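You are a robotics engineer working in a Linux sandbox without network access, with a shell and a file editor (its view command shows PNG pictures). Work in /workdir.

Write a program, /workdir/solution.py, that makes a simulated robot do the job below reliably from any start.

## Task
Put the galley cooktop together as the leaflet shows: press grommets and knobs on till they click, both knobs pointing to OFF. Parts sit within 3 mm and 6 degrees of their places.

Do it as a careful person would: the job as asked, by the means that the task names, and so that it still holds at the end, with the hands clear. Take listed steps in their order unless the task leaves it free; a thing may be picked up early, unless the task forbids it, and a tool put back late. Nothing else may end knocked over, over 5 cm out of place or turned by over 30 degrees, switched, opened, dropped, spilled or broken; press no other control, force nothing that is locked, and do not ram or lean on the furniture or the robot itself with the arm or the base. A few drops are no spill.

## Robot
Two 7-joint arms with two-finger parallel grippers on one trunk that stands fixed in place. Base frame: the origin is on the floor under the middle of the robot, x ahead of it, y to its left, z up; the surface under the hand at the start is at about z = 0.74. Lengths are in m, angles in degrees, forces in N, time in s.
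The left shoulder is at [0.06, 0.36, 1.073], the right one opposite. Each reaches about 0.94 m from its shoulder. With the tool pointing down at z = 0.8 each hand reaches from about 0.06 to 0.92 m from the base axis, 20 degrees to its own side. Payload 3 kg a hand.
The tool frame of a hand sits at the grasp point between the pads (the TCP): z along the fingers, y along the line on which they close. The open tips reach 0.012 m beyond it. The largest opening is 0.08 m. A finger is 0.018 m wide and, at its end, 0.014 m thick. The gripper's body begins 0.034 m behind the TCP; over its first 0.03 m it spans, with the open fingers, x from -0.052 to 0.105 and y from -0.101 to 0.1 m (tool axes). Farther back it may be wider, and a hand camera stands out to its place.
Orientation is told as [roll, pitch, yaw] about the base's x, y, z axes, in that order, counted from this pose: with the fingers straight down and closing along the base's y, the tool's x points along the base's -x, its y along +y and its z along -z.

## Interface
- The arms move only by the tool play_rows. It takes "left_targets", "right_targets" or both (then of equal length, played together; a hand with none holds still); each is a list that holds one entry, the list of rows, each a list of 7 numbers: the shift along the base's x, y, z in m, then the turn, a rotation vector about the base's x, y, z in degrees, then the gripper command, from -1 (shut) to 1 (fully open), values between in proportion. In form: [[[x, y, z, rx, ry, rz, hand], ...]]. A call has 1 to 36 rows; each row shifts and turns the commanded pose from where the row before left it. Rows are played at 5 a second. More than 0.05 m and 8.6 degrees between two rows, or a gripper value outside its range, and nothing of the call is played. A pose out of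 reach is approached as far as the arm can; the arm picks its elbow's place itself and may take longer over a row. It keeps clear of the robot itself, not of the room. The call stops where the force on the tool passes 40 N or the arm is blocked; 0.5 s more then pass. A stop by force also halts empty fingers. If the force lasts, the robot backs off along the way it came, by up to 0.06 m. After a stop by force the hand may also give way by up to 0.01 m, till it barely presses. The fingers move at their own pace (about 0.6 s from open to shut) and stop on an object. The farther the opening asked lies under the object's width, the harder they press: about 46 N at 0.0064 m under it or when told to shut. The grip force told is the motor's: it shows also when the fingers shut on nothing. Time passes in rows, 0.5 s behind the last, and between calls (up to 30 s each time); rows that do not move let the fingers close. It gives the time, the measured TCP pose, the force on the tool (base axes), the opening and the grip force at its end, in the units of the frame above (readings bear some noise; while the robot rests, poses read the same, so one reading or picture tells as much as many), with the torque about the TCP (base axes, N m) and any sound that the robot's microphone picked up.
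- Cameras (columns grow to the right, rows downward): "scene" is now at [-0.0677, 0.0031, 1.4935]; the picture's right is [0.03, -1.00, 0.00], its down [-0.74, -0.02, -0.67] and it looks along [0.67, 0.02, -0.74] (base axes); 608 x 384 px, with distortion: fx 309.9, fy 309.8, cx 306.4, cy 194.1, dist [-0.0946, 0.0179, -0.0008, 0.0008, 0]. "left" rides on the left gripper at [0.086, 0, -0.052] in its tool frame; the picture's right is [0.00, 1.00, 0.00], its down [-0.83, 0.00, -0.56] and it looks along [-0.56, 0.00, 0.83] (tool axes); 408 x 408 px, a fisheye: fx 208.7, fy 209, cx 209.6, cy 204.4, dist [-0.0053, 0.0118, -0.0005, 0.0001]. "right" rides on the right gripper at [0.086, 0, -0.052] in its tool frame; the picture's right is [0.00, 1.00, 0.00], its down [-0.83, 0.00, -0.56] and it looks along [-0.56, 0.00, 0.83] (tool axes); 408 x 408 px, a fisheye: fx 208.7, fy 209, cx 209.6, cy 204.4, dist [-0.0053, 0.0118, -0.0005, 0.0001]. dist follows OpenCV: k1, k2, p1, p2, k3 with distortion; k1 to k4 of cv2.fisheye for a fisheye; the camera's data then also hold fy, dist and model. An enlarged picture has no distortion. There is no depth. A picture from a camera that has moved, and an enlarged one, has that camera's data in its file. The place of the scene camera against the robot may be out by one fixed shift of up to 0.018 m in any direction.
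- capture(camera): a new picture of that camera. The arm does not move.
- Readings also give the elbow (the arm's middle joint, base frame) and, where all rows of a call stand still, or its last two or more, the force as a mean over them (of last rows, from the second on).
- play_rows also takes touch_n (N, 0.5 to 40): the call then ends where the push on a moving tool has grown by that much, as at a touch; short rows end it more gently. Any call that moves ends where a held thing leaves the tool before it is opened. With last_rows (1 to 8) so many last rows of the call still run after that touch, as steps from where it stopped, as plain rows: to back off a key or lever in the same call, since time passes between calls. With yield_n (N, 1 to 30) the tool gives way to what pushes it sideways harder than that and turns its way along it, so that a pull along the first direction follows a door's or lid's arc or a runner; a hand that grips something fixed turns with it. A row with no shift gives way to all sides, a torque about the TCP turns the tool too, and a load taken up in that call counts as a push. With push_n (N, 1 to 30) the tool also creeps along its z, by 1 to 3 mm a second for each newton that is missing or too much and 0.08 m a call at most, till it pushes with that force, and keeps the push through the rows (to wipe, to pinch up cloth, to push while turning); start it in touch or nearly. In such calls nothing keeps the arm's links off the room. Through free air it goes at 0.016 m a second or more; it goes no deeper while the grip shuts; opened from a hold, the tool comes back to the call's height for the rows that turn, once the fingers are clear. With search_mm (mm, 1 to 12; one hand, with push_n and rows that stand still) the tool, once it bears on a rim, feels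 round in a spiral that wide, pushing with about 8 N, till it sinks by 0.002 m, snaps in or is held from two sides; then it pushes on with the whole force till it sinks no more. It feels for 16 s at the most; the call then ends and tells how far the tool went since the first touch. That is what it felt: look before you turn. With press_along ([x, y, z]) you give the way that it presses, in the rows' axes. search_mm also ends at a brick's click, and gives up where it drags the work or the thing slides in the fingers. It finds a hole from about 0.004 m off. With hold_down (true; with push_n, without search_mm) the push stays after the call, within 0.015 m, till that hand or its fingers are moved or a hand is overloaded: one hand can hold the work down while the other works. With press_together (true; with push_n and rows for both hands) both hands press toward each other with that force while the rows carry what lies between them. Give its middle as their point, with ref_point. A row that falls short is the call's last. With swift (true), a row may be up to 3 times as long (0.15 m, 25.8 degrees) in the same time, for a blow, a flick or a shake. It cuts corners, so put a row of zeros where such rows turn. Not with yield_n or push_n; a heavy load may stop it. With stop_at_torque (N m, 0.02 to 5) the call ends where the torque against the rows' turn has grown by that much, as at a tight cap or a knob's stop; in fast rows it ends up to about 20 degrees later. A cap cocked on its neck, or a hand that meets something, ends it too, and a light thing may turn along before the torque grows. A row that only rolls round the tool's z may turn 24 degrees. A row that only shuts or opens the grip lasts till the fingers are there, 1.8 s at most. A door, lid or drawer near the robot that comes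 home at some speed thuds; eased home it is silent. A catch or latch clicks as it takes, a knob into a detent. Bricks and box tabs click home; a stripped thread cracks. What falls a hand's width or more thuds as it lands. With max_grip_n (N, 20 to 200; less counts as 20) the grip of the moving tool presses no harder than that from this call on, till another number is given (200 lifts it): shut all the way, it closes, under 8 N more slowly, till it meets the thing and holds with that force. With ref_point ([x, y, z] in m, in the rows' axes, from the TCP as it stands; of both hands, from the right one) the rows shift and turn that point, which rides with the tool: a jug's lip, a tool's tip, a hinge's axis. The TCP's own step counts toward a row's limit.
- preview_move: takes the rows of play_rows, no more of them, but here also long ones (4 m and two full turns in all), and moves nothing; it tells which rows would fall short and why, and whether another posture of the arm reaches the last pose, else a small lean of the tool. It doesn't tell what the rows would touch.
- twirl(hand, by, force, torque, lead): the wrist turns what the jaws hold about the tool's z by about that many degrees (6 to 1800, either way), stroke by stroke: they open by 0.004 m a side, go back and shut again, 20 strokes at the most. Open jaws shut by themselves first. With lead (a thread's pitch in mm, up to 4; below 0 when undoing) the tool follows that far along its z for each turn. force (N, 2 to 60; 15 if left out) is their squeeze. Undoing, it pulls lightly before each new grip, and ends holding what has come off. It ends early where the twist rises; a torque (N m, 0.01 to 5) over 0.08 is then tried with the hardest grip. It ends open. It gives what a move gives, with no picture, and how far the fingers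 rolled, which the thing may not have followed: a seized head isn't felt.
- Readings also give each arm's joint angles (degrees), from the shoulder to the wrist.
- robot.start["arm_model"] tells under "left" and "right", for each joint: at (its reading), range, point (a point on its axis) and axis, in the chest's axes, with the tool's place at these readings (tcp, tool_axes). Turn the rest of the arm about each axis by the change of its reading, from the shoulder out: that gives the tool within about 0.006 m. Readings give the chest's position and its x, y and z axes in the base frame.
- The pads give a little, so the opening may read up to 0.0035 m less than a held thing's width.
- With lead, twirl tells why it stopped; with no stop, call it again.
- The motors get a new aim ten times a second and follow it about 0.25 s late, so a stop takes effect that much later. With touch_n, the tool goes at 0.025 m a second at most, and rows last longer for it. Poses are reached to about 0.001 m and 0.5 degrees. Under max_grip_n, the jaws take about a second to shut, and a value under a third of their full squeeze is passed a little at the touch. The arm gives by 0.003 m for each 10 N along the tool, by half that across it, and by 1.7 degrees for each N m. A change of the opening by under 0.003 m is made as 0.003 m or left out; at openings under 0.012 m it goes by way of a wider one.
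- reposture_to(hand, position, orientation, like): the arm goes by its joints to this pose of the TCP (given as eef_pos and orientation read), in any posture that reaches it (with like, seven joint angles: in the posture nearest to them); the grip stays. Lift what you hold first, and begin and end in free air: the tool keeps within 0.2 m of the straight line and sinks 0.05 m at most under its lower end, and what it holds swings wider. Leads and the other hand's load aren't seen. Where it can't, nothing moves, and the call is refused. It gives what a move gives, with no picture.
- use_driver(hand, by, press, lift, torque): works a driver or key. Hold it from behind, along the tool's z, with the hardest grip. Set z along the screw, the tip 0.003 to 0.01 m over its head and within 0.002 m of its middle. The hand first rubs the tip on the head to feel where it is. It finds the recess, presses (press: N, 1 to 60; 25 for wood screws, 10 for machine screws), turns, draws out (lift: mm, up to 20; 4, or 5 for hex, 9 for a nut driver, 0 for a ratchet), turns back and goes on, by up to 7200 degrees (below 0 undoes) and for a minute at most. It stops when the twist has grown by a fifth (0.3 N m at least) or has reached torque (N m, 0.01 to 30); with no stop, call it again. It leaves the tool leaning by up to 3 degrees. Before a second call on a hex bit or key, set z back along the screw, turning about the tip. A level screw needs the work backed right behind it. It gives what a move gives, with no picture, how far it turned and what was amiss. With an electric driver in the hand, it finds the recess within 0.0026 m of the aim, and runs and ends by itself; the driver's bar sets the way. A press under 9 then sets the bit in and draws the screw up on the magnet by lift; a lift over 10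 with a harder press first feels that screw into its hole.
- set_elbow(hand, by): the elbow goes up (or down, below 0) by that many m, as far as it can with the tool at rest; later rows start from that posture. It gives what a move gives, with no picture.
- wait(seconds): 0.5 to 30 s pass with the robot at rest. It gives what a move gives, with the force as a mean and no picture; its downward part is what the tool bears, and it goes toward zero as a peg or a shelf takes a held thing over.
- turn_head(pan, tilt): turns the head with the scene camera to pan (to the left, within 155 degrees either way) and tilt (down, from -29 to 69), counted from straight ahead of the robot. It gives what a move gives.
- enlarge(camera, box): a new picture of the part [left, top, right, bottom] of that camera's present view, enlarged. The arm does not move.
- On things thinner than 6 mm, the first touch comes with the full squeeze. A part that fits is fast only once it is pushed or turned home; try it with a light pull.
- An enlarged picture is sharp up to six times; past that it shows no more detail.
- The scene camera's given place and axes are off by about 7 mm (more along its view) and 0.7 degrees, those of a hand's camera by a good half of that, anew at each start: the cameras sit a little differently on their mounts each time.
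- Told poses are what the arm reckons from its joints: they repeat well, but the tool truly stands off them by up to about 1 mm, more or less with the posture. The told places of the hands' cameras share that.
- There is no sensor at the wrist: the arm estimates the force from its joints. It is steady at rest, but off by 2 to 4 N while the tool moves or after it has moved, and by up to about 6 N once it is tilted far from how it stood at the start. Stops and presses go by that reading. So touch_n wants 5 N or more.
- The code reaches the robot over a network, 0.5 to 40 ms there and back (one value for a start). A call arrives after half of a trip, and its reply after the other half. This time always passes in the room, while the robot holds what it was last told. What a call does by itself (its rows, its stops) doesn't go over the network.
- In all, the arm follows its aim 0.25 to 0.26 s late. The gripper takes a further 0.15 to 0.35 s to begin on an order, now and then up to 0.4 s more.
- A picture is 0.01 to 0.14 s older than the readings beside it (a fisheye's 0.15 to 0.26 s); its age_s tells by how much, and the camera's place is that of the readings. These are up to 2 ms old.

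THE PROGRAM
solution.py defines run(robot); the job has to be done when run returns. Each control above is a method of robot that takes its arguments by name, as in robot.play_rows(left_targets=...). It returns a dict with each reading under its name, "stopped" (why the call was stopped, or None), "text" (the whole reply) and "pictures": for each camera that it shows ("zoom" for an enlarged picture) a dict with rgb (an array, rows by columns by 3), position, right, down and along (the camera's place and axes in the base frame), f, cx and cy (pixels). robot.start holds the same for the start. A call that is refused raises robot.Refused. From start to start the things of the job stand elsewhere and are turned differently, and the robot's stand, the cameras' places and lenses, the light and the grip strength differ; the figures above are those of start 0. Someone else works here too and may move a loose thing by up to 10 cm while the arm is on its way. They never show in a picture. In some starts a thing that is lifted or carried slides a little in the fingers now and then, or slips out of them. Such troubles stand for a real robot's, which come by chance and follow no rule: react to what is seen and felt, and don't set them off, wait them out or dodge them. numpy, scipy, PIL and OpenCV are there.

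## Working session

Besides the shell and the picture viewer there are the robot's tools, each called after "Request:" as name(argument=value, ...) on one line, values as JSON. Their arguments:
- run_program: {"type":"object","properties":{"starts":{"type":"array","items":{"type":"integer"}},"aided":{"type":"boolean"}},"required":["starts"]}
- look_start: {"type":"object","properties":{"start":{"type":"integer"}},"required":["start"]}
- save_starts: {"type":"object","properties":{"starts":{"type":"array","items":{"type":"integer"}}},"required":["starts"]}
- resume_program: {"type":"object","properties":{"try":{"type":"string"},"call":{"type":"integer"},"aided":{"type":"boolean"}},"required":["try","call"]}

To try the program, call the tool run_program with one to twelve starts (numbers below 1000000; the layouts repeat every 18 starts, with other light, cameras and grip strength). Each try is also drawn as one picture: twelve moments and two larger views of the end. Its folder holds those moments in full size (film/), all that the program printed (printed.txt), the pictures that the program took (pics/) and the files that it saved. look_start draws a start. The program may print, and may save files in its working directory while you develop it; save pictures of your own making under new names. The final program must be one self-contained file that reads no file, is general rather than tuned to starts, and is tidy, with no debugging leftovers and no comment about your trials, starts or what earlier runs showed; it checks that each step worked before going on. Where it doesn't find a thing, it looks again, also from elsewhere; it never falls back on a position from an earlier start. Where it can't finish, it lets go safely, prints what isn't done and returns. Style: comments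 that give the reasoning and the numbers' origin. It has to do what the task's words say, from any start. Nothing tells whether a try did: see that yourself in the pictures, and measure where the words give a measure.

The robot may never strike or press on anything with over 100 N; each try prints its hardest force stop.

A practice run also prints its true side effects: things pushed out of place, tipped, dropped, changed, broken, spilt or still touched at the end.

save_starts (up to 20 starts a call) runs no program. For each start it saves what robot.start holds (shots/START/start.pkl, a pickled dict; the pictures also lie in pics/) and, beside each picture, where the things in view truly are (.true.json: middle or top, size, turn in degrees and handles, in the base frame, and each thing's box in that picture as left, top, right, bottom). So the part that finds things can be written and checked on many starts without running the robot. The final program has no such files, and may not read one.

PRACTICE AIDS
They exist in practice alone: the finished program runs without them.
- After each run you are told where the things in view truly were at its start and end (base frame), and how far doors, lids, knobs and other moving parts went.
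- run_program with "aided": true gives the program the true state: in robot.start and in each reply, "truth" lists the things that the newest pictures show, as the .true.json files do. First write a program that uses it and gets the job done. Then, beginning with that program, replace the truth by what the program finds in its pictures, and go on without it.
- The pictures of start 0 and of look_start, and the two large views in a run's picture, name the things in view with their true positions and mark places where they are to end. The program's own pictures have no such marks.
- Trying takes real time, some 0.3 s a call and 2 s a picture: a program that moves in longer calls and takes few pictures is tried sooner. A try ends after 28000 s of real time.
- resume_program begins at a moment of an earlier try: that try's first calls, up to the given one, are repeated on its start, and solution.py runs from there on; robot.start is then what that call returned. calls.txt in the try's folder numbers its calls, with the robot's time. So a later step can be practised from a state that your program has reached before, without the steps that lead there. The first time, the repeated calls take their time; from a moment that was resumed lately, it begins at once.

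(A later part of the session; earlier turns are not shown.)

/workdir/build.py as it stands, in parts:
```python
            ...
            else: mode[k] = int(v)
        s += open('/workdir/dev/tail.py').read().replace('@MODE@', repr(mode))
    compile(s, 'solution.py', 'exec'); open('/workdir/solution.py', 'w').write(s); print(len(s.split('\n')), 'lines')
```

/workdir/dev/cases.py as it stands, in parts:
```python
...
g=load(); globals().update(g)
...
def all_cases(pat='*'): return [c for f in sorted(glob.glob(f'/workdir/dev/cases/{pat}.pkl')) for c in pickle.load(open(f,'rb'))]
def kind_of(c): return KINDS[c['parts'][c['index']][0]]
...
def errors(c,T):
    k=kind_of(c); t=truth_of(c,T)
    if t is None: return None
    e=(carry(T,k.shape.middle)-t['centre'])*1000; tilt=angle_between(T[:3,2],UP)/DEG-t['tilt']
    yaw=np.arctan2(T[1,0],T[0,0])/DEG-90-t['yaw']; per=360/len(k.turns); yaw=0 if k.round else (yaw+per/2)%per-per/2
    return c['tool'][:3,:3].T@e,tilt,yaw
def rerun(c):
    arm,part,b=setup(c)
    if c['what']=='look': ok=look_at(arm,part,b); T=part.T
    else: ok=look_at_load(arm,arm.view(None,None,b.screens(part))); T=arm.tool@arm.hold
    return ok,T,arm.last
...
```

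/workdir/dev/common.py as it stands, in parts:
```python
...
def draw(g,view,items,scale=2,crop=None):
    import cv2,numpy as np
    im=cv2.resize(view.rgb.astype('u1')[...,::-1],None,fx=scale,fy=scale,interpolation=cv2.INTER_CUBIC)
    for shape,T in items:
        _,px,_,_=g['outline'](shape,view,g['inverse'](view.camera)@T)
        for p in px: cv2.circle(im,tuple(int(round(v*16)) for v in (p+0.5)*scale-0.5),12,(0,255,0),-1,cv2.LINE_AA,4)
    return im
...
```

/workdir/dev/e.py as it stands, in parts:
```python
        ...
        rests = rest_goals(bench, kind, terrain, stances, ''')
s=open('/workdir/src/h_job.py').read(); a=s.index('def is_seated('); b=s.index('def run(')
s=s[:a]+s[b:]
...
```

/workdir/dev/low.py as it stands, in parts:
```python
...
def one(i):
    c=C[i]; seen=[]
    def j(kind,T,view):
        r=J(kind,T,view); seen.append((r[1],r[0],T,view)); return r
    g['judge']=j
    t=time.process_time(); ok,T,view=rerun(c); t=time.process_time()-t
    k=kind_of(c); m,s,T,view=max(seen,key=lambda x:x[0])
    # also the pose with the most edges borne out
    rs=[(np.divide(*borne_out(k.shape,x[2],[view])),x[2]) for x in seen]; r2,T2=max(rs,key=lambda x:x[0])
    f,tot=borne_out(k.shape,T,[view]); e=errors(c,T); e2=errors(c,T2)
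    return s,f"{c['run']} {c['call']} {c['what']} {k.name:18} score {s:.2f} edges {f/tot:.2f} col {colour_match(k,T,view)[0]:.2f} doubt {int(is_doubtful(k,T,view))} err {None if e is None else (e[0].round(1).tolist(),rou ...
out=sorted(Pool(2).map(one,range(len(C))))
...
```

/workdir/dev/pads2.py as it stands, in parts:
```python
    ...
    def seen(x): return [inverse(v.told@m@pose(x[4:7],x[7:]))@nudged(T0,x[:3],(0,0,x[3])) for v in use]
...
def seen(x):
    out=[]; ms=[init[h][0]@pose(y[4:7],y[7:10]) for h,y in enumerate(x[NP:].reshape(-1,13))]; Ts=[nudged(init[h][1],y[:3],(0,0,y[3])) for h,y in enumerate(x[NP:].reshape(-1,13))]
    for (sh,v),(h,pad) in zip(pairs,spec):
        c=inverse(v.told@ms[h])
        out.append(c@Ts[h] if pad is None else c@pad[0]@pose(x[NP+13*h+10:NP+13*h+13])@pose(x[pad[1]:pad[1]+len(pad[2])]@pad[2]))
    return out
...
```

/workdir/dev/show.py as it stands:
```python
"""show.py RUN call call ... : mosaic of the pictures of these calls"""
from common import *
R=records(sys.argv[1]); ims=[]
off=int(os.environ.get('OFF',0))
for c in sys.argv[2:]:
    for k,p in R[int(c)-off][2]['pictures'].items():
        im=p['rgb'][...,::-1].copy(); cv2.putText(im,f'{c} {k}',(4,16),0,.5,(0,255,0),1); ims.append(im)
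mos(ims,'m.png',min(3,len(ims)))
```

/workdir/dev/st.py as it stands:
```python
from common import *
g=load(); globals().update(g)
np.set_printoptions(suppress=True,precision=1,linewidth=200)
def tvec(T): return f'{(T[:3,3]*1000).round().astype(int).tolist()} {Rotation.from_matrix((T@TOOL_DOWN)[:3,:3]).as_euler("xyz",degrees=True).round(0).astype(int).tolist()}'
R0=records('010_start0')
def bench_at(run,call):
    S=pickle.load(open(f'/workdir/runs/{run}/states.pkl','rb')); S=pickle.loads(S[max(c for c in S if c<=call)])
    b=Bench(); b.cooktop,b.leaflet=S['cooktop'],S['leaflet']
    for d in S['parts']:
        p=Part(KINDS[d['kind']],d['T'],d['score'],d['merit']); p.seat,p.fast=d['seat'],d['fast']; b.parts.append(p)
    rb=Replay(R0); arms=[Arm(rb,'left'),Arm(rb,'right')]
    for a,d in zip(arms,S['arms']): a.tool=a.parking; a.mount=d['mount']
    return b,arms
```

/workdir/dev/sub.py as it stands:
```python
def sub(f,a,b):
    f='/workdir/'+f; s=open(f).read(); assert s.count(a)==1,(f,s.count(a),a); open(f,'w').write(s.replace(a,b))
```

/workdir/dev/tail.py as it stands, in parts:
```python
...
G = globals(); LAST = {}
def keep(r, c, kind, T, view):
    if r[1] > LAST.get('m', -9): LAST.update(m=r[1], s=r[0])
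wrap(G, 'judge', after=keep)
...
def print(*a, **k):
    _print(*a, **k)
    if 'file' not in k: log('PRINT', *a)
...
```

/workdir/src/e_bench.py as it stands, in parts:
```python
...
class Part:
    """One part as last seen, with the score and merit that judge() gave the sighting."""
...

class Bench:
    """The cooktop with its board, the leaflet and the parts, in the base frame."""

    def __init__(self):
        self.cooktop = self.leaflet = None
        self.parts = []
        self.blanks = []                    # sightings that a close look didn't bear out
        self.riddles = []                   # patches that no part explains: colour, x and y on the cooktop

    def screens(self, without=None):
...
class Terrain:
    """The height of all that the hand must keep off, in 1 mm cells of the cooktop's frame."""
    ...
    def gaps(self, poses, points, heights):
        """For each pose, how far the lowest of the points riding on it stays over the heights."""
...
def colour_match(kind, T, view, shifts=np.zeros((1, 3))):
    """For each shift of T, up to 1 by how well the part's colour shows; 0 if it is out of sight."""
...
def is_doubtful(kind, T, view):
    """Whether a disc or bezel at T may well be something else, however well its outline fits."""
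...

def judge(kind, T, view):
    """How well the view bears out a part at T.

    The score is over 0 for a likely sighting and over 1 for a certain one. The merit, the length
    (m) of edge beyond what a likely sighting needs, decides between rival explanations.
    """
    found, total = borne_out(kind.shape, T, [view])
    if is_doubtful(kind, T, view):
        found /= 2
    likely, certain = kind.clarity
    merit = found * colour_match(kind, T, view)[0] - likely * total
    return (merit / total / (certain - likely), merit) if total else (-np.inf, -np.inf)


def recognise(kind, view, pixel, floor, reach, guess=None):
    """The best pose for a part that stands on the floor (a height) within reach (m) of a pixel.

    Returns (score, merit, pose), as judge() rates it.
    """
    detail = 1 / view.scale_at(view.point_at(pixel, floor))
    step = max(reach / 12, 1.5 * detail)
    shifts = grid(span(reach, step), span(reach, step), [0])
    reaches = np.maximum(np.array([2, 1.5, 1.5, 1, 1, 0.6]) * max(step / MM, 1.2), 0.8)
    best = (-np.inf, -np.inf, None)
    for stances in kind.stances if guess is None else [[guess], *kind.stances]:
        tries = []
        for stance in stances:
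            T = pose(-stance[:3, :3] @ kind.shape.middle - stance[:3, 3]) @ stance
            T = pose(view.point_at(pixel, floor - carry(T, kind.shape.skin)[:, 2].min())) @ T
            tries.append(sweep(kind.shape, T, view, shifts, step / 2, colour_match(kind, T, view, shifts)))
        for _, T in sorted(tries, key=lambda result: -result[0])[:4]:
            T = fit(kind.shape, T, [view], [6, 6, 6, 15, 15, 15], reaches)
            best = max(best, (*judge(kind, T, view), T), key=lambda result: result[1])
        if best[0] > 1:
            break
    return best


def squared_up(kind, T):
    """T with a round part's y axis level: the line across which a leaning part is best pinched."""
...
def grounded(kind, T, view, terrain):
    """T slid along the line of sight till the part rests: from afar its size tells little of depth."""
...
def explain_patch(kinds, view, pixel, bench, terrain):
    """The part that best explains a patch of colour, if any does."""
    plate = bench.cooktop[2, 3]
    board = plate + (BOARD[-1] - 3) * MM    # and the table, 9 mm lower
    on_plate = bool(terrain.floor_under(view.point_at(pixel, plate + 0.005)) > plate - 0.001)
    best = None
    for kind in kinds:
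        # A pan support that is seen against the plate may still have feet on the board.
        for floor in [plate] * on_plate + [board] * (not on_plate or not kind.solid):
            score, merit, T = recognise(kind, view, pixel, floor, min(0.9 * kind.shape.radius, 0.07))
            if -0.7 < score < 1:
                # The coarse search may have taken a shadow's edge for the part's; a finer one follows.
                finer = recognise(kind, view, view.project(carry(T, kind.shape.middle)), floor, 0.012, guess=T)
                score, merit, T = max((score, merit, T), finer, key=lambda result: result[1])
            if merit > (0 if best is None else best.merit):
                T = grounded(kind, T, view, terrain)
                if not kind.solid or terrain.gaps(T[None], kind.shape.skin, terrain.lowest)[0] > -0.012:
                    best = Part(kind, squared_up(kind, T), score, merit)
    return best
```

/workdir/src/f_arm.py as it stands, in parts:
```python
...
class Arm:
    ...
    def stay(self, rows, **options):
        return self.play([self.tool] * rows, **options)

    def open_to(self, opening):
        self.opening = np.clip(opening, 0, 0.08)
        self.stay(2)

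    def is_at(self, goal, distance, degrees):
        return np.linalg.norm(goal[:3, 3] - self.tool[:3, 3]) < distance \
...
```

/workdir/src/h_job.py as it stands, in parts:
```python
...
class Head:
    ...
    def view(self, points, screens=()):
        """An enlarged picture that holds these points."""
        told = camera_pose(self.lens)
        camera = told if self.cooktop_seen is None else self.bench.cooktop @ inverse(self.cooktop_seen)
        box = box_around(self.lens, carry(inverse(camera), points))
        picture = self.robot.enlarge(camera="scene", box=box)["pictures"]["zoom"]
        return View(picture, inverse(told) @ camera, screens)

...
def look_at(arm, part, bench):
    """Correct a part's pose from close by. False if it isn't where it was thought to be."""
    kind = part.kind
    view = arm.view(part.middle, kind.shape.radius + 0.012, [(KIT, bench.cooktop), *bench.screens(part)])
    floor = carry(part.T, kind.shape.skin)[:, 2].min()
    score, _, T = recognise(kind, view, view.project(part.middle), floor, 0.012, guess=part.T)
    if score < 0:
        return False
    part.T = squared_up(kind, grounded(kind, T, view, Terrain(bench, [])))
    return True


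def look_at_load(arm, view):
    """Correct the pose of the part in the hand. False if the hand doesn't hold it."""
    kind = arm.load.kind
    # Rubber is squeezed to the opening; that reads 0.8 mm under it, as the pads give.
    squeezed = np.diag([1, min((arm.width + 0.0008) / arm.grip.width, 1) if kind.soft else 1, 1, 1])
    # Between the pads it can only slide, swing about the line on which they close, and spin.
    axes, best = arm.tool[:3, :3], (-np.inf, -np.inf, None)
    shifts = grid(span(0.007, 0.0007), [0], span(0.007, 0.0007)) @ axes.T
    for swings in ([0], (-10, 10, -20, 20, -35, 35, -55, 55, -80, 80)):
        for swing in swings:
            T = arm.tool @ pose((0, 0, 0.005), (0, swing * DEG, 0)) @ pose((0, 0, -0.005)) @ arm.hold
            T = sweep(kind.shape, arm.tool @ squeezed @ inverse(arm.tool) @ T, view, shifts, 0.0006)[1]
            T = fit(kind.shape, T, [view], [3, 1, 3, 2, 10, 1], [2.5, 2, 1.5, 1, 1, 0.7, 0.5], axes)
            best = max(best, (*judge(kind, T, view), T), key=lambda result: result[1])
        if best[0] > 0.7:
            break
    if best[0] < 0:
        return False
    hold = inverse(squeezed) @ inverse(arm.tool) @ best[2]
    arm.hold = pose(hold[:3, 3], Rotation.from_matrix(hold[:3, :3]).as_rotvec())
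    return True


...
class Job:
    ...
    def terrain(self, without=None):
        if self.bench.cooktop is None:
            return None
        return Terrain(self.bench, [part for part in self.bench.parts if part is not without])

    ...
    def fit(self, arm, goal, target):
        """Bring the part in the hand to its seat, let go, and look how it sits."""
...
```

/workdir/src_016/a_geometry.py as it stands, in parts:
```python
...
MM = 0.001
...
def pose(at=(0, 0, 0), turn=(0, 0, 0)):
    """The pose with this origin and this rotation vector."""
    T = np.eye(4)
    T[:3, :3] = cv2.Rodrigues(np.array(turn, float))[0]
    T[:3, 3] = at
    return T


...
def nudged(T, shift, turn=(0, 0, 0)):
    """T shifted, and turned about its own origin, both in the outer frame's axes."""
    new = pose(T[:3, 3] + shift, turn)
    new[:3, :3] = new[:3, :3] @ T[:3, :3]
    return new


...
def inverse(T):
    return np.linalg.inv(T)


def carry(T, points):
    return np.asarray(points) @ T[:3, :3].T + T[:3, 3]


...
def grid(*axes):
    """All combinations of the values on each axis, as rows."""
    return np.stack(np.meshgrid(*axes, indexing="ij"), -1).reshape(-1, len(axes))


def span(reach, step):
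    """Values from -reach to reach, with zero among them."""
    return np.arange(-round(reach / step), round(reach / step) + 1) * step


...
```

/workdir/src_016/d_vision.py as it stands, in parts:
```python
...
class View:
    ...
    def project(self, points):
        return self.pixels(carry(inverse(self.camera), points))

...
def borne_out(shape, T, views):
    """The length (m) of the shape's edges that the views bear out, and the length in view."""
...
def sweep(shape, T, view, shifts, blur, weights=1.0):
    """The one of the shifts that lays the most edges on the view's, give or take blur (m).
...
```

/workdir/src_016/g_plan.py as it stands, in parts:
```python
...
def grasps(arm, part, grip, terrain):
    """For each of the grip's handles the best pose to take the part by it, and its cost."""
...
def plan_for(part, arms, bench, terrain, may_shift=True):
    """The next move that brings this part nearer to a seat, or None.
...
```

```bash
cd /workdir/dev && export OMP_NUM_THREADS=1 && sed -i 's|{f/tot:.2f}|{f/max(tot,1e-9):.2f}|; s|rs=\[(np.divide(\*borne_out(k.shape,x\[2\],\[view\])),x\[2\]) for x in seen\]|rs=[(np.divide(*np.add(borne_out(k.shape,x[2],[view]),(0,1e-9))),x[2]) for x in seen]|' low.py && time python low.py '01[67]*' 36
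```

```text
717
017_start42 125 look small burner crown score -2.96 edges 0.11 col 0.59 doubt 0 err ([-20.4, 0.1, -12.9], 63) | best edges 0.14 col 0.53 doubt 0 err ([-23.2, -5.0, -7.3], 67) 1.0s
016_start44 161 look small burner crown score -2.92 edges 0.13 col 0.54 doubt 0 err ([43.5, -2.6, -12.1], 94) | best edges 0.20 col 0.35 doubt 0 err ([42.1, 10.0, -3.3], 45) 1.0s
016_start46 60 look grommet            score -1.64 edges 0.03 col 0.30 doubt 0 err ([49.6, -63.8, 47.8], 52) | best edges 0.03 col 0.30 doubt 0 err ([33.6, 71.6, 1.2], -3) 0.9s
016_start37 66 look grommet            score -1.37 edges 0.27 col 0.30 doubt 0 err ([-21.4, -68.4, 0.7], -42) | best edges 0.27 col 0.30 doubt 0 err ([-21.4, -68.4, 0.7], -42) 1.0s
016_start46 102 look grommet            score -1.09 edges 0.15 col 1.00 doubt 0 err ([3.7, -75.6, 7.5], 103) | best edges 0.26 col 0.41 doubt 0 err ([8.3, -36.1, -11.8], 96) 0.6s
017_start50 188 look large burner disc  score -0.49 edges 0.49 col 0.97 doubt 0 err ([5.2, -0.6, -2.5], -5) | best edges 0.49 col 0.97 doubt 0 err ([5.2, -0.6, -2.5], -5) 1.0s
017_start50 207 look large burner disc  score -0.44 edges 0.49 col 0.98 doubt 0 err ([3.8, -0.6, -2.0], -5) | best edges 0.49 col 0.98 doubt 0 err ([3.8, -0.6, -2.0], -5) 1.0s
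017_start38 217 load pan support        score -0.15 edges 0.52 col 0.99 doubt 0 err ([-0.7, -0.9, 2.9], 1) | best edges 0.52 col 0.99 doubt 0 err ([-0.7, -0.9, 2.9], 1) 0.5s
017_start49 342 load knob               score 0.37 edges 0.56 col 1.00 doubt 0 err ([0.2, -0.8, -0.7], 2) | best edges 0.56 col 1.00 doubt 0 err ([0.2, -0.8, -0.7], 2) 0.5s
017_start50 225 look large burner disc  score 0.44 edges 0.66 col 0.97 doubt 0 err ([-2.8, 2.8, 2.9], 2) | best edges 0.66 col 0.97 doubt 0 err ([-2.8, 2.8, 2.9], 2) 1.0s
016_start44 208 look large burner crown score 0.55 edges 0.61 col 0.80 doubt 0 err ([0.2, 1.5, -1.2], 0) | best edges 0.62 col 0.78 doubt 0 err ([0.2, 1.5, -1.2], 0) 1.1s
016_start44 328 look bezel              score 0.57 edges 0.70 col 0.97 doubt 0 err ([-0.4, 1.0, -0.2], 0) | best edges 0.71 col 0.94 doubt 0 err ([-0.4, 1.0, -0.2], 0) 1.2s
017_start38 295 look bezel              score 0.61 edges 0.69 col 0.98 doubt 0 err ([-0.4, -0.3, -0.3], 0) | best edges 0.69 col 0.98 doubt 0 err ([-0.4, -0.3, -0.3], 0) 0.9s
017_start42 109 load grommet            score 0.63 edges 0.65 col 0.96 doubt 0 err ([0.0, 1.2, -0.1], 0) | best edges 0.65 col 0.96 doubt 0 err ([0.0, 1.2, -0.1], 0) 0.4s
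016_start36 296 look pan support        score 0.67 edges 0.70 col 0.99 doubt 0 err ([0.2, 0.2, 0.8], 0) | best edges 0.70 col 0.99 doubt 0 err ([0.2, 0.2, 0.8], 0) 2.9s
016_start44 409 look knob               score 0.67 edges 0.61 col 1.00 doubt 0 err ([0.6, -1.3, 0.5], 0) | best edges 0.61 col 1.00 doubt 0 err ([0.6, -1.3, 0.5], 0) 3.4s
016_start36 277 look pan support        score 0.68 edges 0.70 col 0.98 doubt 0 err ([0.1, 0.5, 1.2], 0) | best edges 0.71 col 0.98 doubt 0 err ([0.1, 0.5, 1.2], 0) 2.9s
017_start42 260 look bezel              score 0.68 edges 0.70 col 1.00 doubt 0 err ([0.9, -1.3, 0.8], 0) | best edges 0.70 col 1.00 doubt 0 err ([0.9, -1.3, 0.8], 0) 1.0s
017_start50 86 load grommet            score 0.70 edges 0.72 col 0.89 doubt 0 err ([-0.8, -0.6, -0.1], 0) | best edges 0.72 col 0.89 doubt 0 err ([-0.8, -0.6, -0.1], 0) 0.1s
017_start40 273 load bezel              score 0.70 edges 0.70 col 1.00 doubt 0 err ([0.6, -1.1, -0.2], 0) | best edges 0.70 col 1.00 doubt 0 err ([0.6, -1.1, -0.2], 0) 0.1s
016_start44 145 load grommet            score 0.72 edges 0.71 col 0.91 doubt 0 err ([-0.4, 0.3, -0.9], 1) | best edges 0.71 col 0.91 doubt 0 err ([-0.4, 0.3, -0.9], 1) 0.1s
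016_start45 308 look bezel              score 0.73 edges 0.72 col 0.97 doubt 0 err ([-0.2, 0.9, -0.2], 0) | best edges 0.72 col 0.97 doubt 0 err ([-0.2, 0.9, -0.2], 0) 1.0s
017_start37 384 look bezel              score 0.74 edges 0.75 col 0.93 doubt 0 err ([-0.6, -0.6, -0.1], 0) | best edges 0.75 col 0.93 doubt 0 err ([-0.6, -0.6, -0.1], 0) 0.9s
016_start44 289 look pan support        score 0.74 edges 0.71 col 0.99 doubt 0 err ([0.3, -0.8, 1.9], 0) | best edges 0.71 col 0.99 doubt 0 err ([0.3, -0.8, 1.9], 0) 2.8s
016_start36 271 load pan support        score 0.74 edges 0.72 col 0.99 doubt 0 err ([-0.4, 0.6, 0.7], 0) | best edges 0.72 col 0.99 doubt 0 err ([-0.4, 0.6, 0.7], 0) 0.1s
016_start36 87 load grommet            score 0.75 edges 0.75 col 0.87 doubt 0 err ([-0.6, 1.2, 0.1], 0) | best edges 0.75 col 0.87 doubt 0 err ([-0.6, 1.2, 0.1], 0) 0.1s
016_start46 316 look pan support        score 0.76 edges 0.71 col 1.00 doubt 0 err ([-0.6, 0.5, 0.7], 0) | best edges 0.71 col 1.00 doubt 0 err ([-0.6, 0.5, 0.7], 0) 2.8s
016_start48 32 look grommet            score 0.78 edges 0.75 col 0.88 doubt 0 err ([2.2, 0.3, 0.6], -1) | best edges 0.75 col 0.88 doubt 0 err ([2.2, 0.3, 0.6], -1) 1.0s
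017_start42 149 load small burner crown score 0.78 edges 0.60 col 0.86 doubt 0 err ([-0.6, 0.2, -0.5], 0) | best edges 0.60 col 0.86 doubt 0 err ([-0.6, 0.2, -0.5], 0) 0.1s
017_start37 144 look grommet            score 0.78 edges 0.73 col 0.91 doubt 0 err ([-0.5, -0.6, 0.1], 0) | best edges 0.81 col 0.88 doubt 0 err ([8.1, -1.1, -8.2], 91) 0.8s
017_start50 134 load grommet            score 0.78 edges 0.72 col 0.92 doubt 0 err ([-1.0, -0.6, -0.6], 0) | best edges 0.72 col 0.92 doubt 0 err ([-1.0, -0.6, -0.6], 0) 0.1s
017_start50 303 look pan support        score 0.79 edges 0.72 col 1.00 doubt 0 err ([-0.9, -1.1, 1.2], 0) | best edges 0.72 col 1.00 doubt 0 err ([-0.9, -1.1, 1.2], 0) 2.6s
017_start42 155 look small burner crown score 0.79 edges 0.63 col 0.81 doubt 0 err ([-0.0, -0.1, -0.8], 0) | best edges 0.63 col 0.81 doubt 0 err ([-0.0, -0.1, -0.8], 0) 1.0s
017_start52 235 load pan support        score 0.79 edges 0.72 col 1.00 doubt 0 err ([0.6, -0.3, 0.4], -1) | best edges 0.72 col 1.00 doubt 0 err ([0.6, -0.3, 0.4], -1) 0.1s
016_start44 423 look knob               score 0.80 edges 0.63 col 1.00 doubt 0 err ([1.0, -1.7, 0.6], 0) | best edges 0.63 col 1.00 doubt 0 err ([1.0, -1.7, 0.6], 0) 3.1s
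016_start37 41 look grommet            score 0.81 edges 0.73 col 0.92 doubt 0 err ([-0.5, -0.3, 0.4], 0) | best edges 0.81 col 0.89 doubt 0 err ([9.1, -0.8, -8.8], 95) 0.8s
real	2m41.487s
user	4m42.:00s
sys	0m8.335s
```

```bash
cd /workdir/dev && export OMP_NUM_THREADS=1 && cat > ov.py <<'E'
"""ov.py RUN:CALL ... : best judged pose drawn on the case's picture"""
from cases import *
J=g['judge']; ims=[]
for a in sys.argv[1:]:
    run,call=a.split(':'); c=[c for c in all_cases(run) if c['call']==int(call) and c['what']!='drift'][0]; seen=[]
    def j(kind,T,view):
        r=J(kind,T,view); seen.append((r[1],r[0],T,view)); return r
    g['judge']=j; rerun(c); m,s,T,view=max(seen,key=lambda x:x[0]); k=kind_of(c)
    print(a,round(s,2),errors(c,T),[round(x[1],2) for x in seen])
    im=draw(g,view,[(k.shape,T)],1.5); ims.append(im)
mos(ims,'m.png',2)
E
python ov.py 017_start50:188 017_start50:225 017_start38:217 017_start49:342
```

```text
017_start50:188 -0.49 (array([ 5.2, -0.6, -2.5]), np.float64(-4.992389625103506), 0) [np.float64(-0.68), np.float64(-1.57), np.float64(-0.49), np.float64(-1.52), np.float64(-1.8), np.float64(-1.92), np.float64(-2.16), np.float64(-1.66), np.float64(-1.99), np.float64(-2.2), np.float64(-1.66), np.float64(-2.31), np.float64(-2.1), np.float64(-2.07)]
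017_start50:225 0.44 (array([-2.8,  2.8,  2.9]), np.float64(2.351529482629058), 0) [np.float64(-1.86), np.float64(-1.86), np.float64(0.44), np.float64(-0.92), np.float64(-0.38), np.float64(-1.31), np.float64(-0.97), np.float64(-1.43), np.float64(-1.56), np.float64(-2.25), np.float64(-1.68), np.float64(-1.24), np.float64(-1.21), np.float64(-1.19)]
017_start38:217 -0.15 (array([-0.7, -0.9,  2.9]), np.float64(0.8274781647874467), np.float64(-0.1676617281192705)) [np.float64(-0.15), np.float64(-0.91), np.float64(-0.84), np.float64(-0.83), np.float64(-1.17), np.float64(-0.68), np.float64(-1.39), np.float64(-1.56), np.float64(-1.09), np.float64(-1.97), np.float64(-2.17)]
017_start49:342 0.37 (array([ 0.2, -0.8, -0.7]), np.float64(1.7524814796006356), np.float64(0.17587132421431306)) [np.float64(0.37), np.float64(-2.12), np.float64(0.28), np.float64(-1.64), np.float64(-2.23), np.float64(-1.02), np.float64(-2.72), np.float64(-1.24), np.float64(-1.64), np.float64(-2.61), np.float64(-1.2)]
```

View /workdir/dev/m.png

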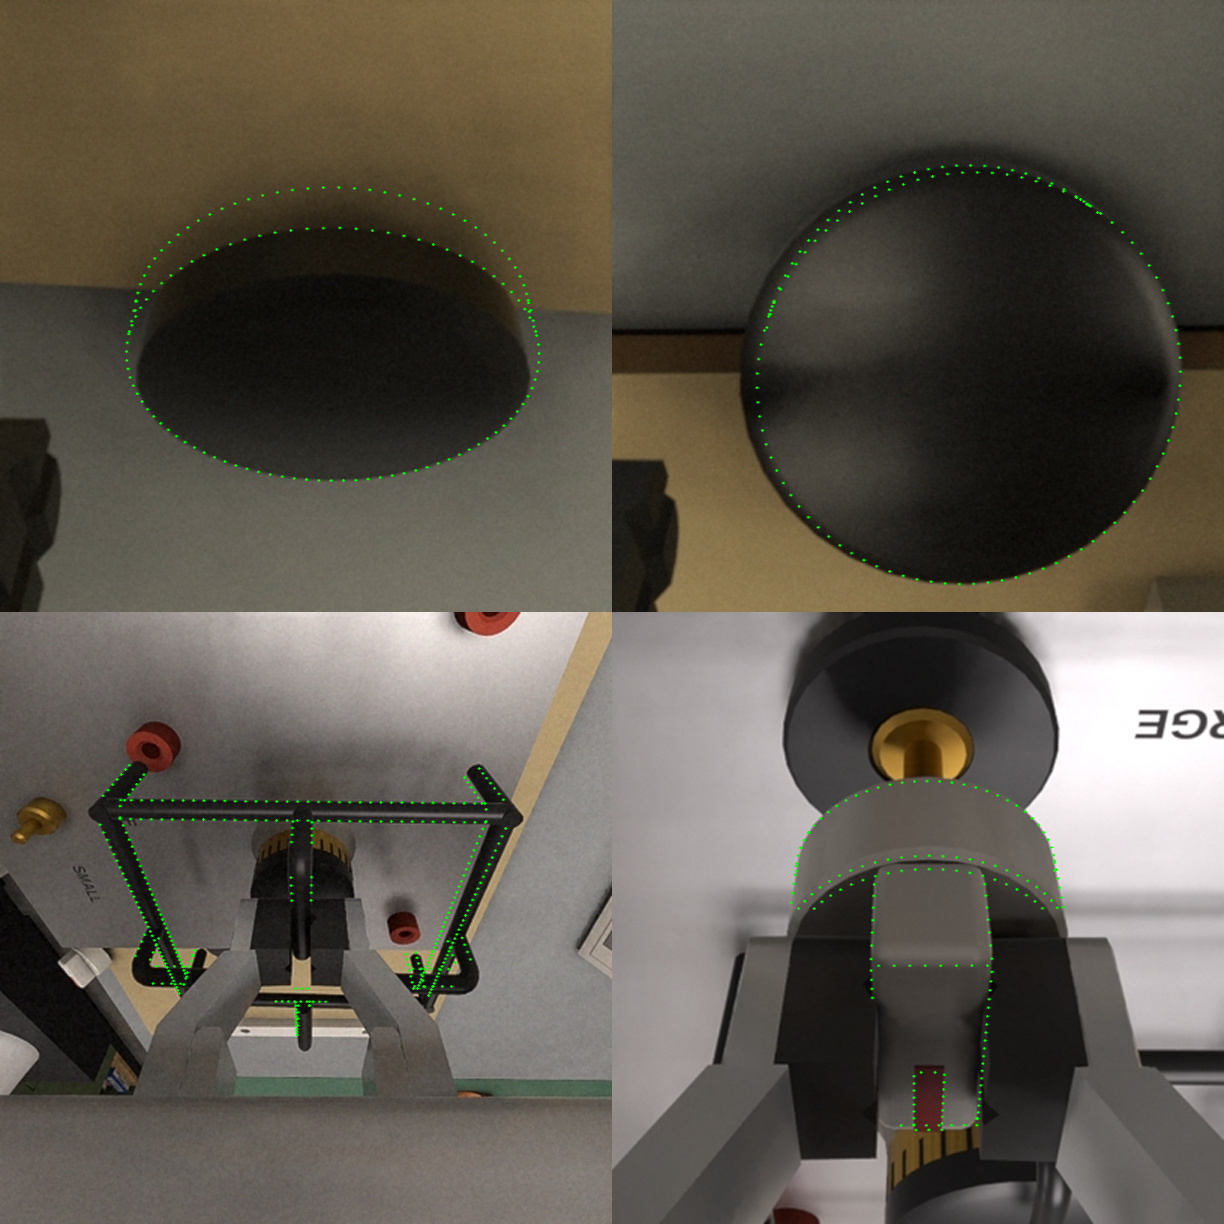

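```bash
cd /workdir/dev && export OMP_NUM_THREADS=1 && python - <<'E'
from sub import sub
sub('src/e_bench.py','''def recognise(kind, view, pixel, floor, reach, guess=None):
''','''def second_thoughts(kind, best, view, refit):
    """Improve on a (score, merit, pose) that is neither hopeless nor certain, with refit(pose).

    A rim's or a wire's two edges run side by side, and a fit that has taken one for the other
    stays there. So it is begun again from a little aside, nearer and farther.
    """
    hops = grid((-3, 0, 3), (-3, 0, 3), (-4, 4)) * MM @ view.camera[:3, :3].T
    for _ in range(3):
        start = best
        for hop in hops:
            if -1 < best[0] < 0.75:
                T = refit(nudged(start[2], hop))
                best = max(best, (*judge(kind, T, view), T), key=lambda result: result[1])
        if best[0] < start[0] + 0.1:
            break
    return best


def recognise(kind, view, pixel, floor, reach, guess=None):
''')
sub('src/e_bench.py','''    best = (-np.inf, -np.inf, None)
    for stances in kind.stances if''','''
    def refit(T):
        return fit(kind.shape, T, [view], [6, 6, 6, 15, 15, 15], reaches)

    best = (-np.inf, -np.inf, None)
    for stances in kind.stances if''')
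sub('src/e_bench.py','''            T = fit(kind.shape, T, [view], [6, 6, 6, 15, 15, 15], reaches)
            best = max(best, (*judge(kind, T, view), T), key=lambda result: result[1])
        if best[0] > 1:
            break
    return best
''','''            T = refit(T)
            best = max(best, (*judge(kind, T, view), T), key=lambda result: result[1])
        if best[0] > 1:
            break
    return best if guess is None else second_thoughts(kind, best, view, refit)
''')
sub('src/h_job.py','''    shifts = grid(span(0.007, 0.0007), [0], span(0.007, 0.0007)) @ axes.T
''','''    shifts = grid(span(0.007, 0.0007), [0], span(0.007, 0.0007)) @ axes.T

    def refit(T):
        return fit(kind.shape, T, [view], [3, 1, 3, 2, 10, 1], [2.5, 2, 1.5, 1, 1, 0.7, 0.5], axes)

''')
sub('src/h_job.py','''            T = sweep(kind.shape, arm.tool @ squeezed @ inverse(arm.tool) @ T, view, shifts, 0.0006)[1]
            T = fit(kind.shape, T, [view], [3, 1, 3, 2, 10, 1], [2.5, 2, 1.5, 1, 1, 0.7, 0.5], axes)
''','''            T = refit(sweep(kind.shape, arm.tool @ squeezed @ inverse(arm.tool) @ T, view, shifts, 0.0006)[1])
''')
sub('src/h_job.py','''            break
    if best[0] < 0:
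        return False
''','''            break
    best = second_thoughts(kind, best, view, refit)
    if best[0] < 0:
        return False
''')
E
time python low.py '*' 24 | cut -d'|' -f1
```

```text
1066
014_start39 60 look grommet            score -inf edges 0.00 col 0.00 doubt 0 err ([3090.4, -42.0, -4261.7], 0) 
017_start42 125 look small burner crown score -2.96 edges 0.11 col 0.59 doubt 0 err ([-20.4, 0.1, -12.9], 63) 
016_start44 161 look small burner crown score -2.92 edges 0.13 col 0.54 doubt 0 err ([43.5, -2.6, -12.1], 94) 
014_start53 410 look bezel              score -2.44 edges 0.18 col 0.91 doubt 0 err ([-100.0, -13.7, -73.5], 68) 
014_start53 531 load bezel              score -1.70 edges 0.29 col 1.00 doubt 0 err ([1.9, 1.3, -6.4], 9) 
016_start46 60 look grommet            score -1.64 edges 0.03 col 0.30 doubt 0 err ([49.6, -63.8, 47.8], 52) 
014_start36 178 load large burner disc  score -1.38 edges 0.34 col 0.92 doubt 0 err ([-3.8, -0.1, -6.9], 28) 
016_start37 66 look grommet            score -1.37 edges 0.27 col 0.30 doubt 0 err ([-21.4, -68.4, 0.7], -42) 
016_start46 102 look grommet            score -1.09 edges 0.15 col 1.00 doubt 0 err ([3.7, -75.6, 7.5], 103) 
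014_start36 334 look pan support        score -0.28 edges 0.51 col 0.97 doubt 0 err ([-1.7, -1.9, -1.3], 6) 
014_start53 85 load grommet            score 0.23 edges 0.74 col 0.69 doubt 0 err ([-1.0, -1.6, 0.4], 0) 
014_start45 31 load grommet            score 0.34 edges 0.76 col 0.71 doubt 0 err ([-0.3, 0.7, -0.2], 0) 
017_start50 225 look large burner disc  score 0.44 edges 0.66 col 0.97 doubt 0 err ([-2.8, 2.8, 2.9], 2) 
014_start53 458 look bezel              score 0.54 edges 0.67 col 1.00 doubt 0 err ([-1.5, -1.3, -0.8], 1) 
014_start41 81 load grommet            score 0.57 edges 0.73 col 0.83 doubt 0 err ([-0.4, 0.0, 0.0], 1) 
014_start36 373 look pan support        score 0.60 edges 0.68 col 1.00 doubt 0 err ([-0.7, -1.2, 0.7], 0) 
013_start20 368 load knob               score 0.60 edges 0.60 col 1.00 doubt 0 err ([1.8, -0.1, -0.1], 0) 
014_start53 506 look bezel              score 0.60 edges 0.68 col 1.00 doubt 0 err ([-1.3, -1.7, -1.0], 1) 
014_start53 514 load bezel              score 0.61 edges 0.71 col 0.97 doubt 0 err ([-0.5, -3.1, -0.2], 0) 
014_start36 327 load pan support        score 0.62 edges 0.69 col 0.98 doubt 0 err ([0.3, -0.6, 1.0], 0) 
014_start45 410 load knob               score 0.63 edges 0.60 col 1.00 doubt 0 err ([-1.4, 1.6, -0.0], 0) 
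017_start42 109 load grommet            score 0.64 edges 0.64 col 0.97 doubt 0 err ([-0.1, 1.2, -0.1], 0) 
014_start48 31 load grommet            score 0.64 edges 0.69 col 0.91 doubt 0 err ([-0.0, -0.7, 0.2], 0) 
014_start45 447 load knob               score 0.65 edges 0.60 col 1.00 doubt 0 err ([1.1, 0.8, -0.1], 0) 
real	4m19.153s
user	7m39.718s
sys	0m11.741s
```

```bash
cd /workdir/dev && export OMP_NUM_THREADS=1 && python ov.py 014_start36:178 014_start36:334 014_start53:531 014_start53:85 | cut -c1-150
```

```text
014_start36:178 -1.38 (array([-3.8, -0.1, -6.9]), np.float64(27.543368596906525), 0) [np.float64(-1.45), np.float64(-2.23), np.float64(-2.18), np.floa
014_start36:334 -0.28 (array([-1.7, -1.9, -1.3]), np.float64(5.507162203113989), np.float64(4.029253455871242)) [np.float64(-0.94), np.float64(-0.95),
014_start53:531 -1.7 (array([ 1.9,  1.3, -6.4]), np.float64(9.339638450640159), 0) [np.float64(-2.81), np.float64(-2.64), np.float64(-2.83), np.float6
014_start53:85 0.23 (array([-1. , -1.6,  0.4]), np.float64(0.26425988689629937), 0) [np.float64(0.23), np.float64(0.24), np.float64(0.23), np.float64(
```

View /workdir/dev/m.png

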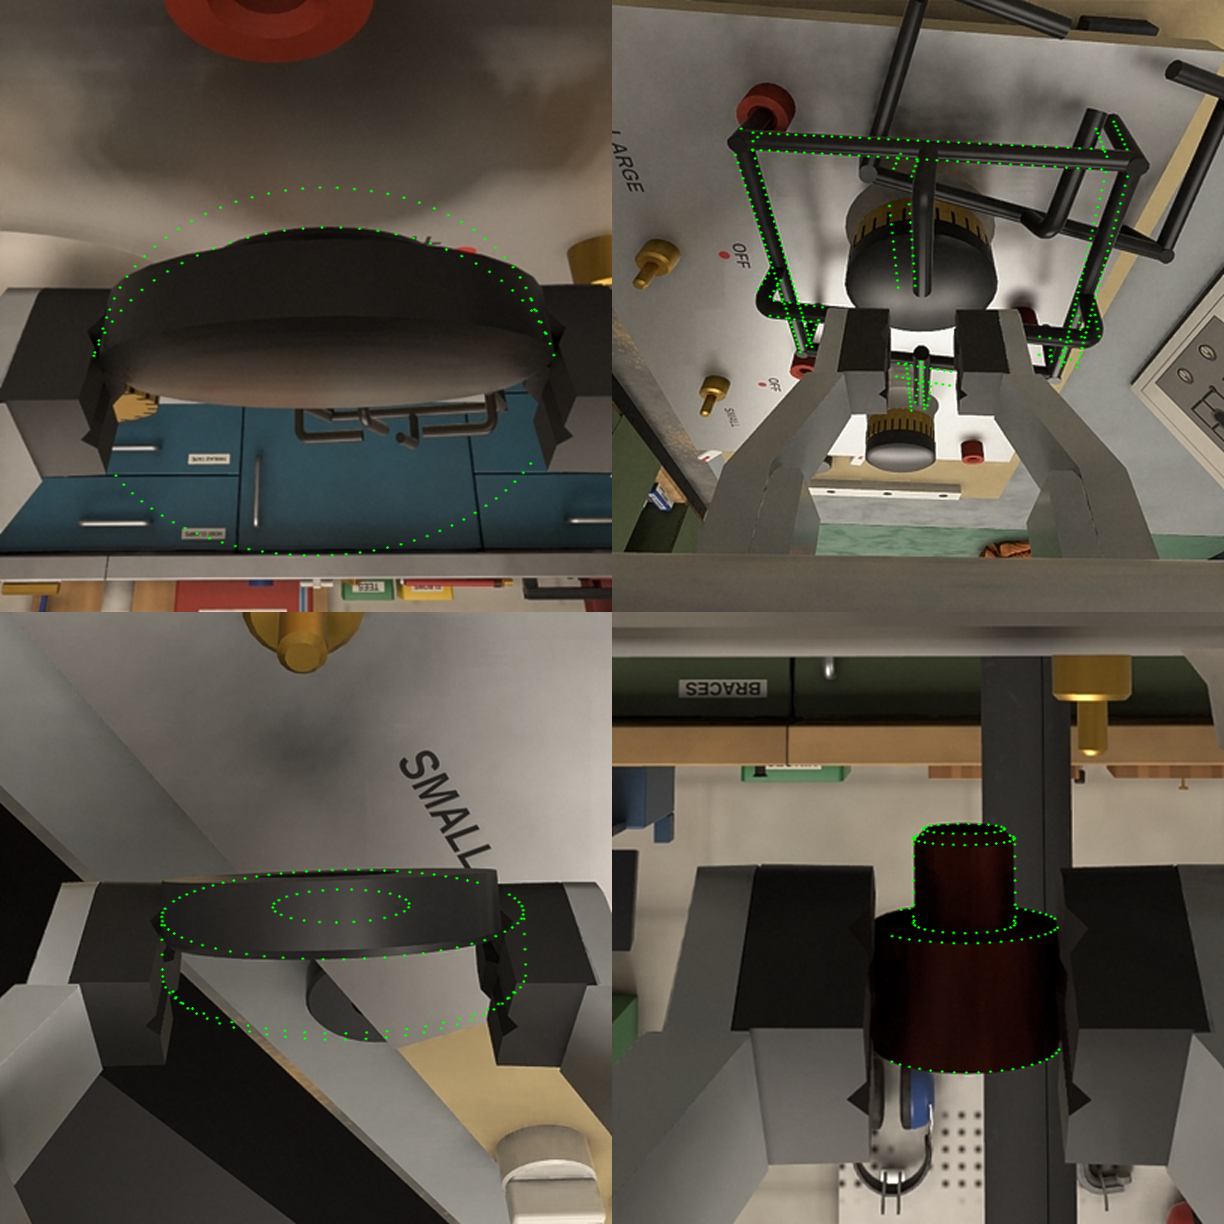

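```bash
cd /workdir/dev && export OMP_NUM_THREADS=1 && python - <<'E'
from sub import sub
sub('src/e_bench.py','''def judge(kind, T, view):
    """How well the view bears out a part at T.

    The score is over 0 for a likely sighting and over 1 for a certain one. The merit, the length
    (m) of edge beyond what a likely sighting needs, decides between rival explanations.
    """
    found, total = borne_out(kind.shape, T, [view])
    if is_doubtful(kind, T, view):
        found /= 2
    likely, certain = kind.clarity
    merit = found * colour_match(kind, T, view)[0] - likely * total
    return (merit / total / (certain - likely), merit) if total else (-np.inf, -np.inf)


def second_thoughts(kind, best, view, refit):
    """Improve on a (score, merit, pose) that is neither hopeless nor certain, with refit(pose).
''','''def judge(kind, T, view, trust=1.0):
    """The sighting of a part at T, rated by how well the view bears it out.

    The score is over 0 for a likely sighting and over 1 for a certain one. The merit, the length
    (m) of edge beyond what a likely sighting needs, decides between rival explanations.
    """
    found, total = borne_out(kind.shape, T, [view])
    likely, certain = kind.clarity
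    merit = trust * found * colour_match(kind, T, view)[0] - likely * total
    return Part(kind, T, merit / total / (certain - likely), merit) if total else UNSEEN


def better(*sightings):
    return max(sightings, key=lambda sighting: sighting.merit)


def second_thoughts(best, view, refit):
    """Improve on a sighting that is neither hopeless nor certain; refit makes one from a pose.
''')
sub('src/e_bench.py','''            if -1 < best[0] < 0.75:
                T = refit(nudged(start[2], hop))
                best = max(best, (*judge(kind, T, view), T), key=lambda result: result[1])
        if best[0] < start[0] + 0.1:
''','''            if -1 < best.score < 0.75:
                best = better(best, refit(nudged(start.T, hop)))
        if best.score <= start.score + 0.1:
''')
sub('src/e_bench.py','''    """The best pose for a part that stands on the floor (a height) within reach (m) of a pixel.

    Returns (score, merit, pose), as judge() rates it.
    """
''','''    """The best sighting of a part that stands on the floor (a height) within reach (m) of a pixel."""
''')
sub('src/e_bench.py','''        return fit(kind.shape, T, [view], [6, 6, 6, 15, 15, 15], reaches)

    best = (-np.inf, -np.inf, None)
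''','''        T = fit(kind.shape, T, [view], [6, 6, 6, 15, 15, 15], reaches)
        return judge(kind, T, view, 0.5 if is_doubtful(kind, T, view) else 1.0)

    best = UNSEEN
''')
sub('src/e_bench.py','''            T = refit(T)
            best = max(best, (*judge(kind, T, view), T), key=lambda result: result[1])
        if best[0] > 1:
            break
    return best if guess is None else second_thoughts(kind, best, view, refit)
''','''            best = better(best, refit(T))
        if best.score > 1:
            break
    return best if guess is None else second_thoughts(best, view, refit)
''')
sub('src/e_bench.py','''            score, merit, T = recognise(kind, view, pixel, floor, min(0.9 * kind.shape.radius, 0.07))
            if -0.7 < score < 1:
                # The coarse search may have taken a shadow's edge for the part's; a finer one follows.
                finer = recognise(kind, view, view.project(carry(T, kind.shape.middle)), floor, 0.012, guess=T)
                score, merit, T = max((score, merit, T), finer, key=lambda result: result[1])
            if merit > (0 if best is None else best.merit):
                T = grounded(kind, T, view, terrain)
                if not kind.solid or terrain.gaps(T[None], kind.shape.skin, terrain.lowest)[0] > -0.012:
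                    best = Part(kind, squared_up(kind, T), score, merit)
''','''            part = recognise(kind, view, pixel, floor, min(0.9 * kind.shape.radius, 0.07))
            if -0.7 < part.score < 1:
                # The coarse search may have taken a shadow's edge for the part's; a finer one follows.
                part = better(part, recognise(kind, view, view.project(part.middle), floor, 0.012, guess=part.T))
            if part.merit > (0 if best is None else best.merit):
                part.T = squared_up(kind, grounded(kind, part.T, view, terrain))
                if not kind.solid or terrain.gaps(part.T[None], kind.shape.skin, terrain.lowest)[0] > -0.012:
                    best = part
''')
sub('src/e_bench.py','''class Bench:
''','''UNSEEN = Part(None, None, -np.inf, -np.inf)


class Bench:
''')
sub('src/h_job.py','''    score, _, T = recognise(kind, view, view.project(part.middle), floor, 0.012, guess=part.T)
    if score < 0:
        return False
    part.T = squared_up(kind, grounded(kind, T, view, Terrain(bench, [])))
''','''    seen = recognise(kind, view, view.project(part.middle), floor, 0.012, guess=part.T)
    if seen.score < 0:
        return False
    part.T = squared_up(kind, grounded(kind, seen.T, view, Terrain(bench, [])))
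''')
sub('src/h_job.py','''    axes, best = arm.tool[:3, :3], (-np.inf, -np.inf, None)
''','''    axes, best = arm.tool[:3, :3], UNSEEN
''')
sub('src/h_job.py','''        return fit(kind.shape, T, [view], [3, 1, 3, 2, 10, 1], [2.5, 2, 1.5, 1, 1, 0.7, 0.5], axes)
''','''        T = fit(kind.shape, T, [view], [3, 1, 3, 2, 10, 1], [2.5, 2, 1.5, 1, 1, 0.7, 0.5], axes)
        return judge(kind, T, view)
''')
sub('src/h_job.py','''            T = refit(sweep(kind.shape, arm.tool @ squeezed @ inverse(arm.tool) @ T, view, shifts, 0.0006)[1])
            best = max(best, (*judge(kind, T, view), T), key=lambda result: result[1])
        if best[0] > 0.7:
            break
    best = second_thoughts(kind, best, view, refit)
    if best[0] < 0:
        return False
    hold = inverse(squeezed) @ inverse(arm.tool) @ best[2]
''','''            T = arm.tool @ squeezed @ inverse(arm.tool) @ T
            best = better(best, refit(sweep(kind.shape, T, view, shifts, 0.0006)[1]))
        if best.score > 0.7:
            break
    best = second_thoughts(best, view, refit)
    if best.score < 0:
        return False
    hold = inverse(squeezed) @ inverse(arm.tool) @ best.T
''')
sub('src/f_arm.py','''        self.opening = np.clip(opening, 0, 0.08)
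        self.stay(2)
''','''        self.opening = np.clip(opening, 0, 0.08)
        if self.stay(2):                    # a stop halts the fingers, too
            self.stay(2)
''')
sub('dev/tail.py','''def keep(r, c, kind, T, view):
    if r[1] > LAST.get('m', -9): LAST.update(m=r[1], s=r[0])''','''def keep(r, c, *a):
    if r.merit > LAST.get('m', -9): LAST.update(m=r.merit, s=r.score)''')
for f in ('dev/low.py','dev/ov.py'):
    sub(f,'def j(kind,T,view):','def j(kind,T,view,*a):')
    sub(f,'r=J(kind,T,view); seen.append((r[1],r[0],T,view))','r=J(kind,T,view,*a); seen.append((r.merit,r.score,T,view))')
E
time python low.py '01[347]*' 16 | cut -d'|' -f1
```

```text
704
014_start39 60 look grommet            score -inf edges 0.00 col 0.00 doubt 0 err ([3090.4, -42.0, -4261.7], 0) 
017_start42 125 look small burner crown score -2.96 edges 0.11 col 0.59 doubt 0 err ([-20.4, 0.1, -12.9], 63) 
014_start53 410 look bezel              score -2.44 edges 0.18 col 0.91 doubt 0 err ([-100.0, -13.7, -73.5], 68) 
014_start36 334 look pan support        score -0.28 edges 0.51 col 0.97 doubt 0 err ([-1.7, -1.9, -1.3], 6) 
014_start53 85 load grommet            score 0.23 edges 0.74 col 0.69 doubt 0 err ([-1.0, -1.6, 0.4], 0) 
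014_start36 178 load large burner disc  score 0.28 edges 0.66 col 0.93 doubt 1 err ([1.6, 1.4, -3.5], -1) 
014_start45 31 load grommet            score 0.34 edges 0.76 col 0.71 doubt 0 err ([-0.3, 0.7, -0.2], 0) 
017_start50 225 look large burner disc  score 0.44 edges 0.66 col 0.97 doubt 0 err ([-2.8, 2.8, 2.9], 2) 
014_start53 458 look bezel              score 0.54 edges 0.67 col 1.00 doubt 0 err ([-1.5, -1.3, -0.8], 1) 
014_start41 81 load grommet            score 0.57 edges 0.73 col 0.83 doubt 0 err ([-0.4, 0.0, 0.0], 1) 
014_start36 373 look pan support        score 0.60 edges 0.68 col 1.00 doubt 0 err ([-0.7, -1.2, 0.7], 0) 
013_start20 368 load knob               score 0.60 edges 0.60 col 1.00 doubt 0 err ([1.8, -0.1, -0.1], 0) 
014_start53 506 look bezel              score 0.60 edges 0.68 col 1.00 doubt 0 err ([-1.3, -1.7, -1.0], 1) 
014_start53 514 load bezel              score 0.61 edges 0.71 col 0.97 doubt 0 err ([-0.5, -3.1, -0.2], 0) 
014_start36 327 load pan support        score 0.62 edges 0.69 col 0.98 doubt 0 err ([0.3, -0.6, 1.0], 0) 
014_start45 410 load knob               score 0.63 edges 0.60 col 1.00 doubt 0 err ([-1.4, 1.6, -0.0], 0) 
real	3m6.703s
user	5m28.812s
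sys	0m7.949s
```

```bash
cd /workdir/dev && export OMP_NUM_THREADS=1 && cat > t.py <<'E'
from st import *
b,arms=bench_at('017_start37',62)
p=min(b.parts,key=lambda p:np.linalg.norm(p.middle-[.4387,-.308,.749]))
print(p.kind.name,p.middle*1000,p.T[:3,2].round(2), carry(inverse(b.cooktop),p.middle)*1000)
ter=Terrain(b,[q for q in b.parts if q is not p])
for mid in ([438.7,-308.2,749.1],[438.8,-309.3,748.3],[439.5,-308.4,748.3],[438.6,-309,748.3],[437.9,-309.5,749.4],[440,-308,748]):
    q=Part(p.kind,nudged(p.T,np.array(mid)*MM-p.middle))
    n=[[int(np.isfinite(grasps(a,q,gr,ter)[1]).sum()) for a in arms] for gr in p.kind.grips]
    pl=plan_for(q,arms,b,ter)
    print(mid,n,ter.gaps(q.T[None],p.kind.shape.skin,ter.ground)*1000,pl and (pl.arm.side,round(pl.cost,1),pl.grip.width,tvec(pl.grasp)))
E
python t.py; python show.py 017_start37 67 72 102
```

```text
grommet [ 438.7 -308.2  749.1] [-0.9 -0.3  0.2] [  29.2 -437.7  -47.7]
[438.7, -308.2, 749.1] [[0, 7], [2, 1]] [-2.6] ('right', np.float64(4.7), 0.017, '[436, -312, 760] [15, 3, 13]')
[438.8, -309.3, 748.3] [[0, 0], [1, 1]] [-0.] ('right', np.float64(6.7), 0.018000000000000002, '[440, -312, 759] [9, 17, 95]')
[439.5, -308.4, 748.3] [[0, 0], [0, 0]] [-2.5] None
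[438.6, -309, 748.3] [[0, 0], [1, 1]] [-0.] ('right', np.float64(6.7), 0.018000000000000002, '[440, -312, 759] [9, 17, 95]')
[437.9, -309.5, 749.4] [[0, 11], [3, 3]] [1.1] ('right', np.float64(4.4), 0.017, '[435, -313, 760] [15, 3, 13]')
[440, -308, 748] [[0, 0], [0, 0]] [-3.7] None
```

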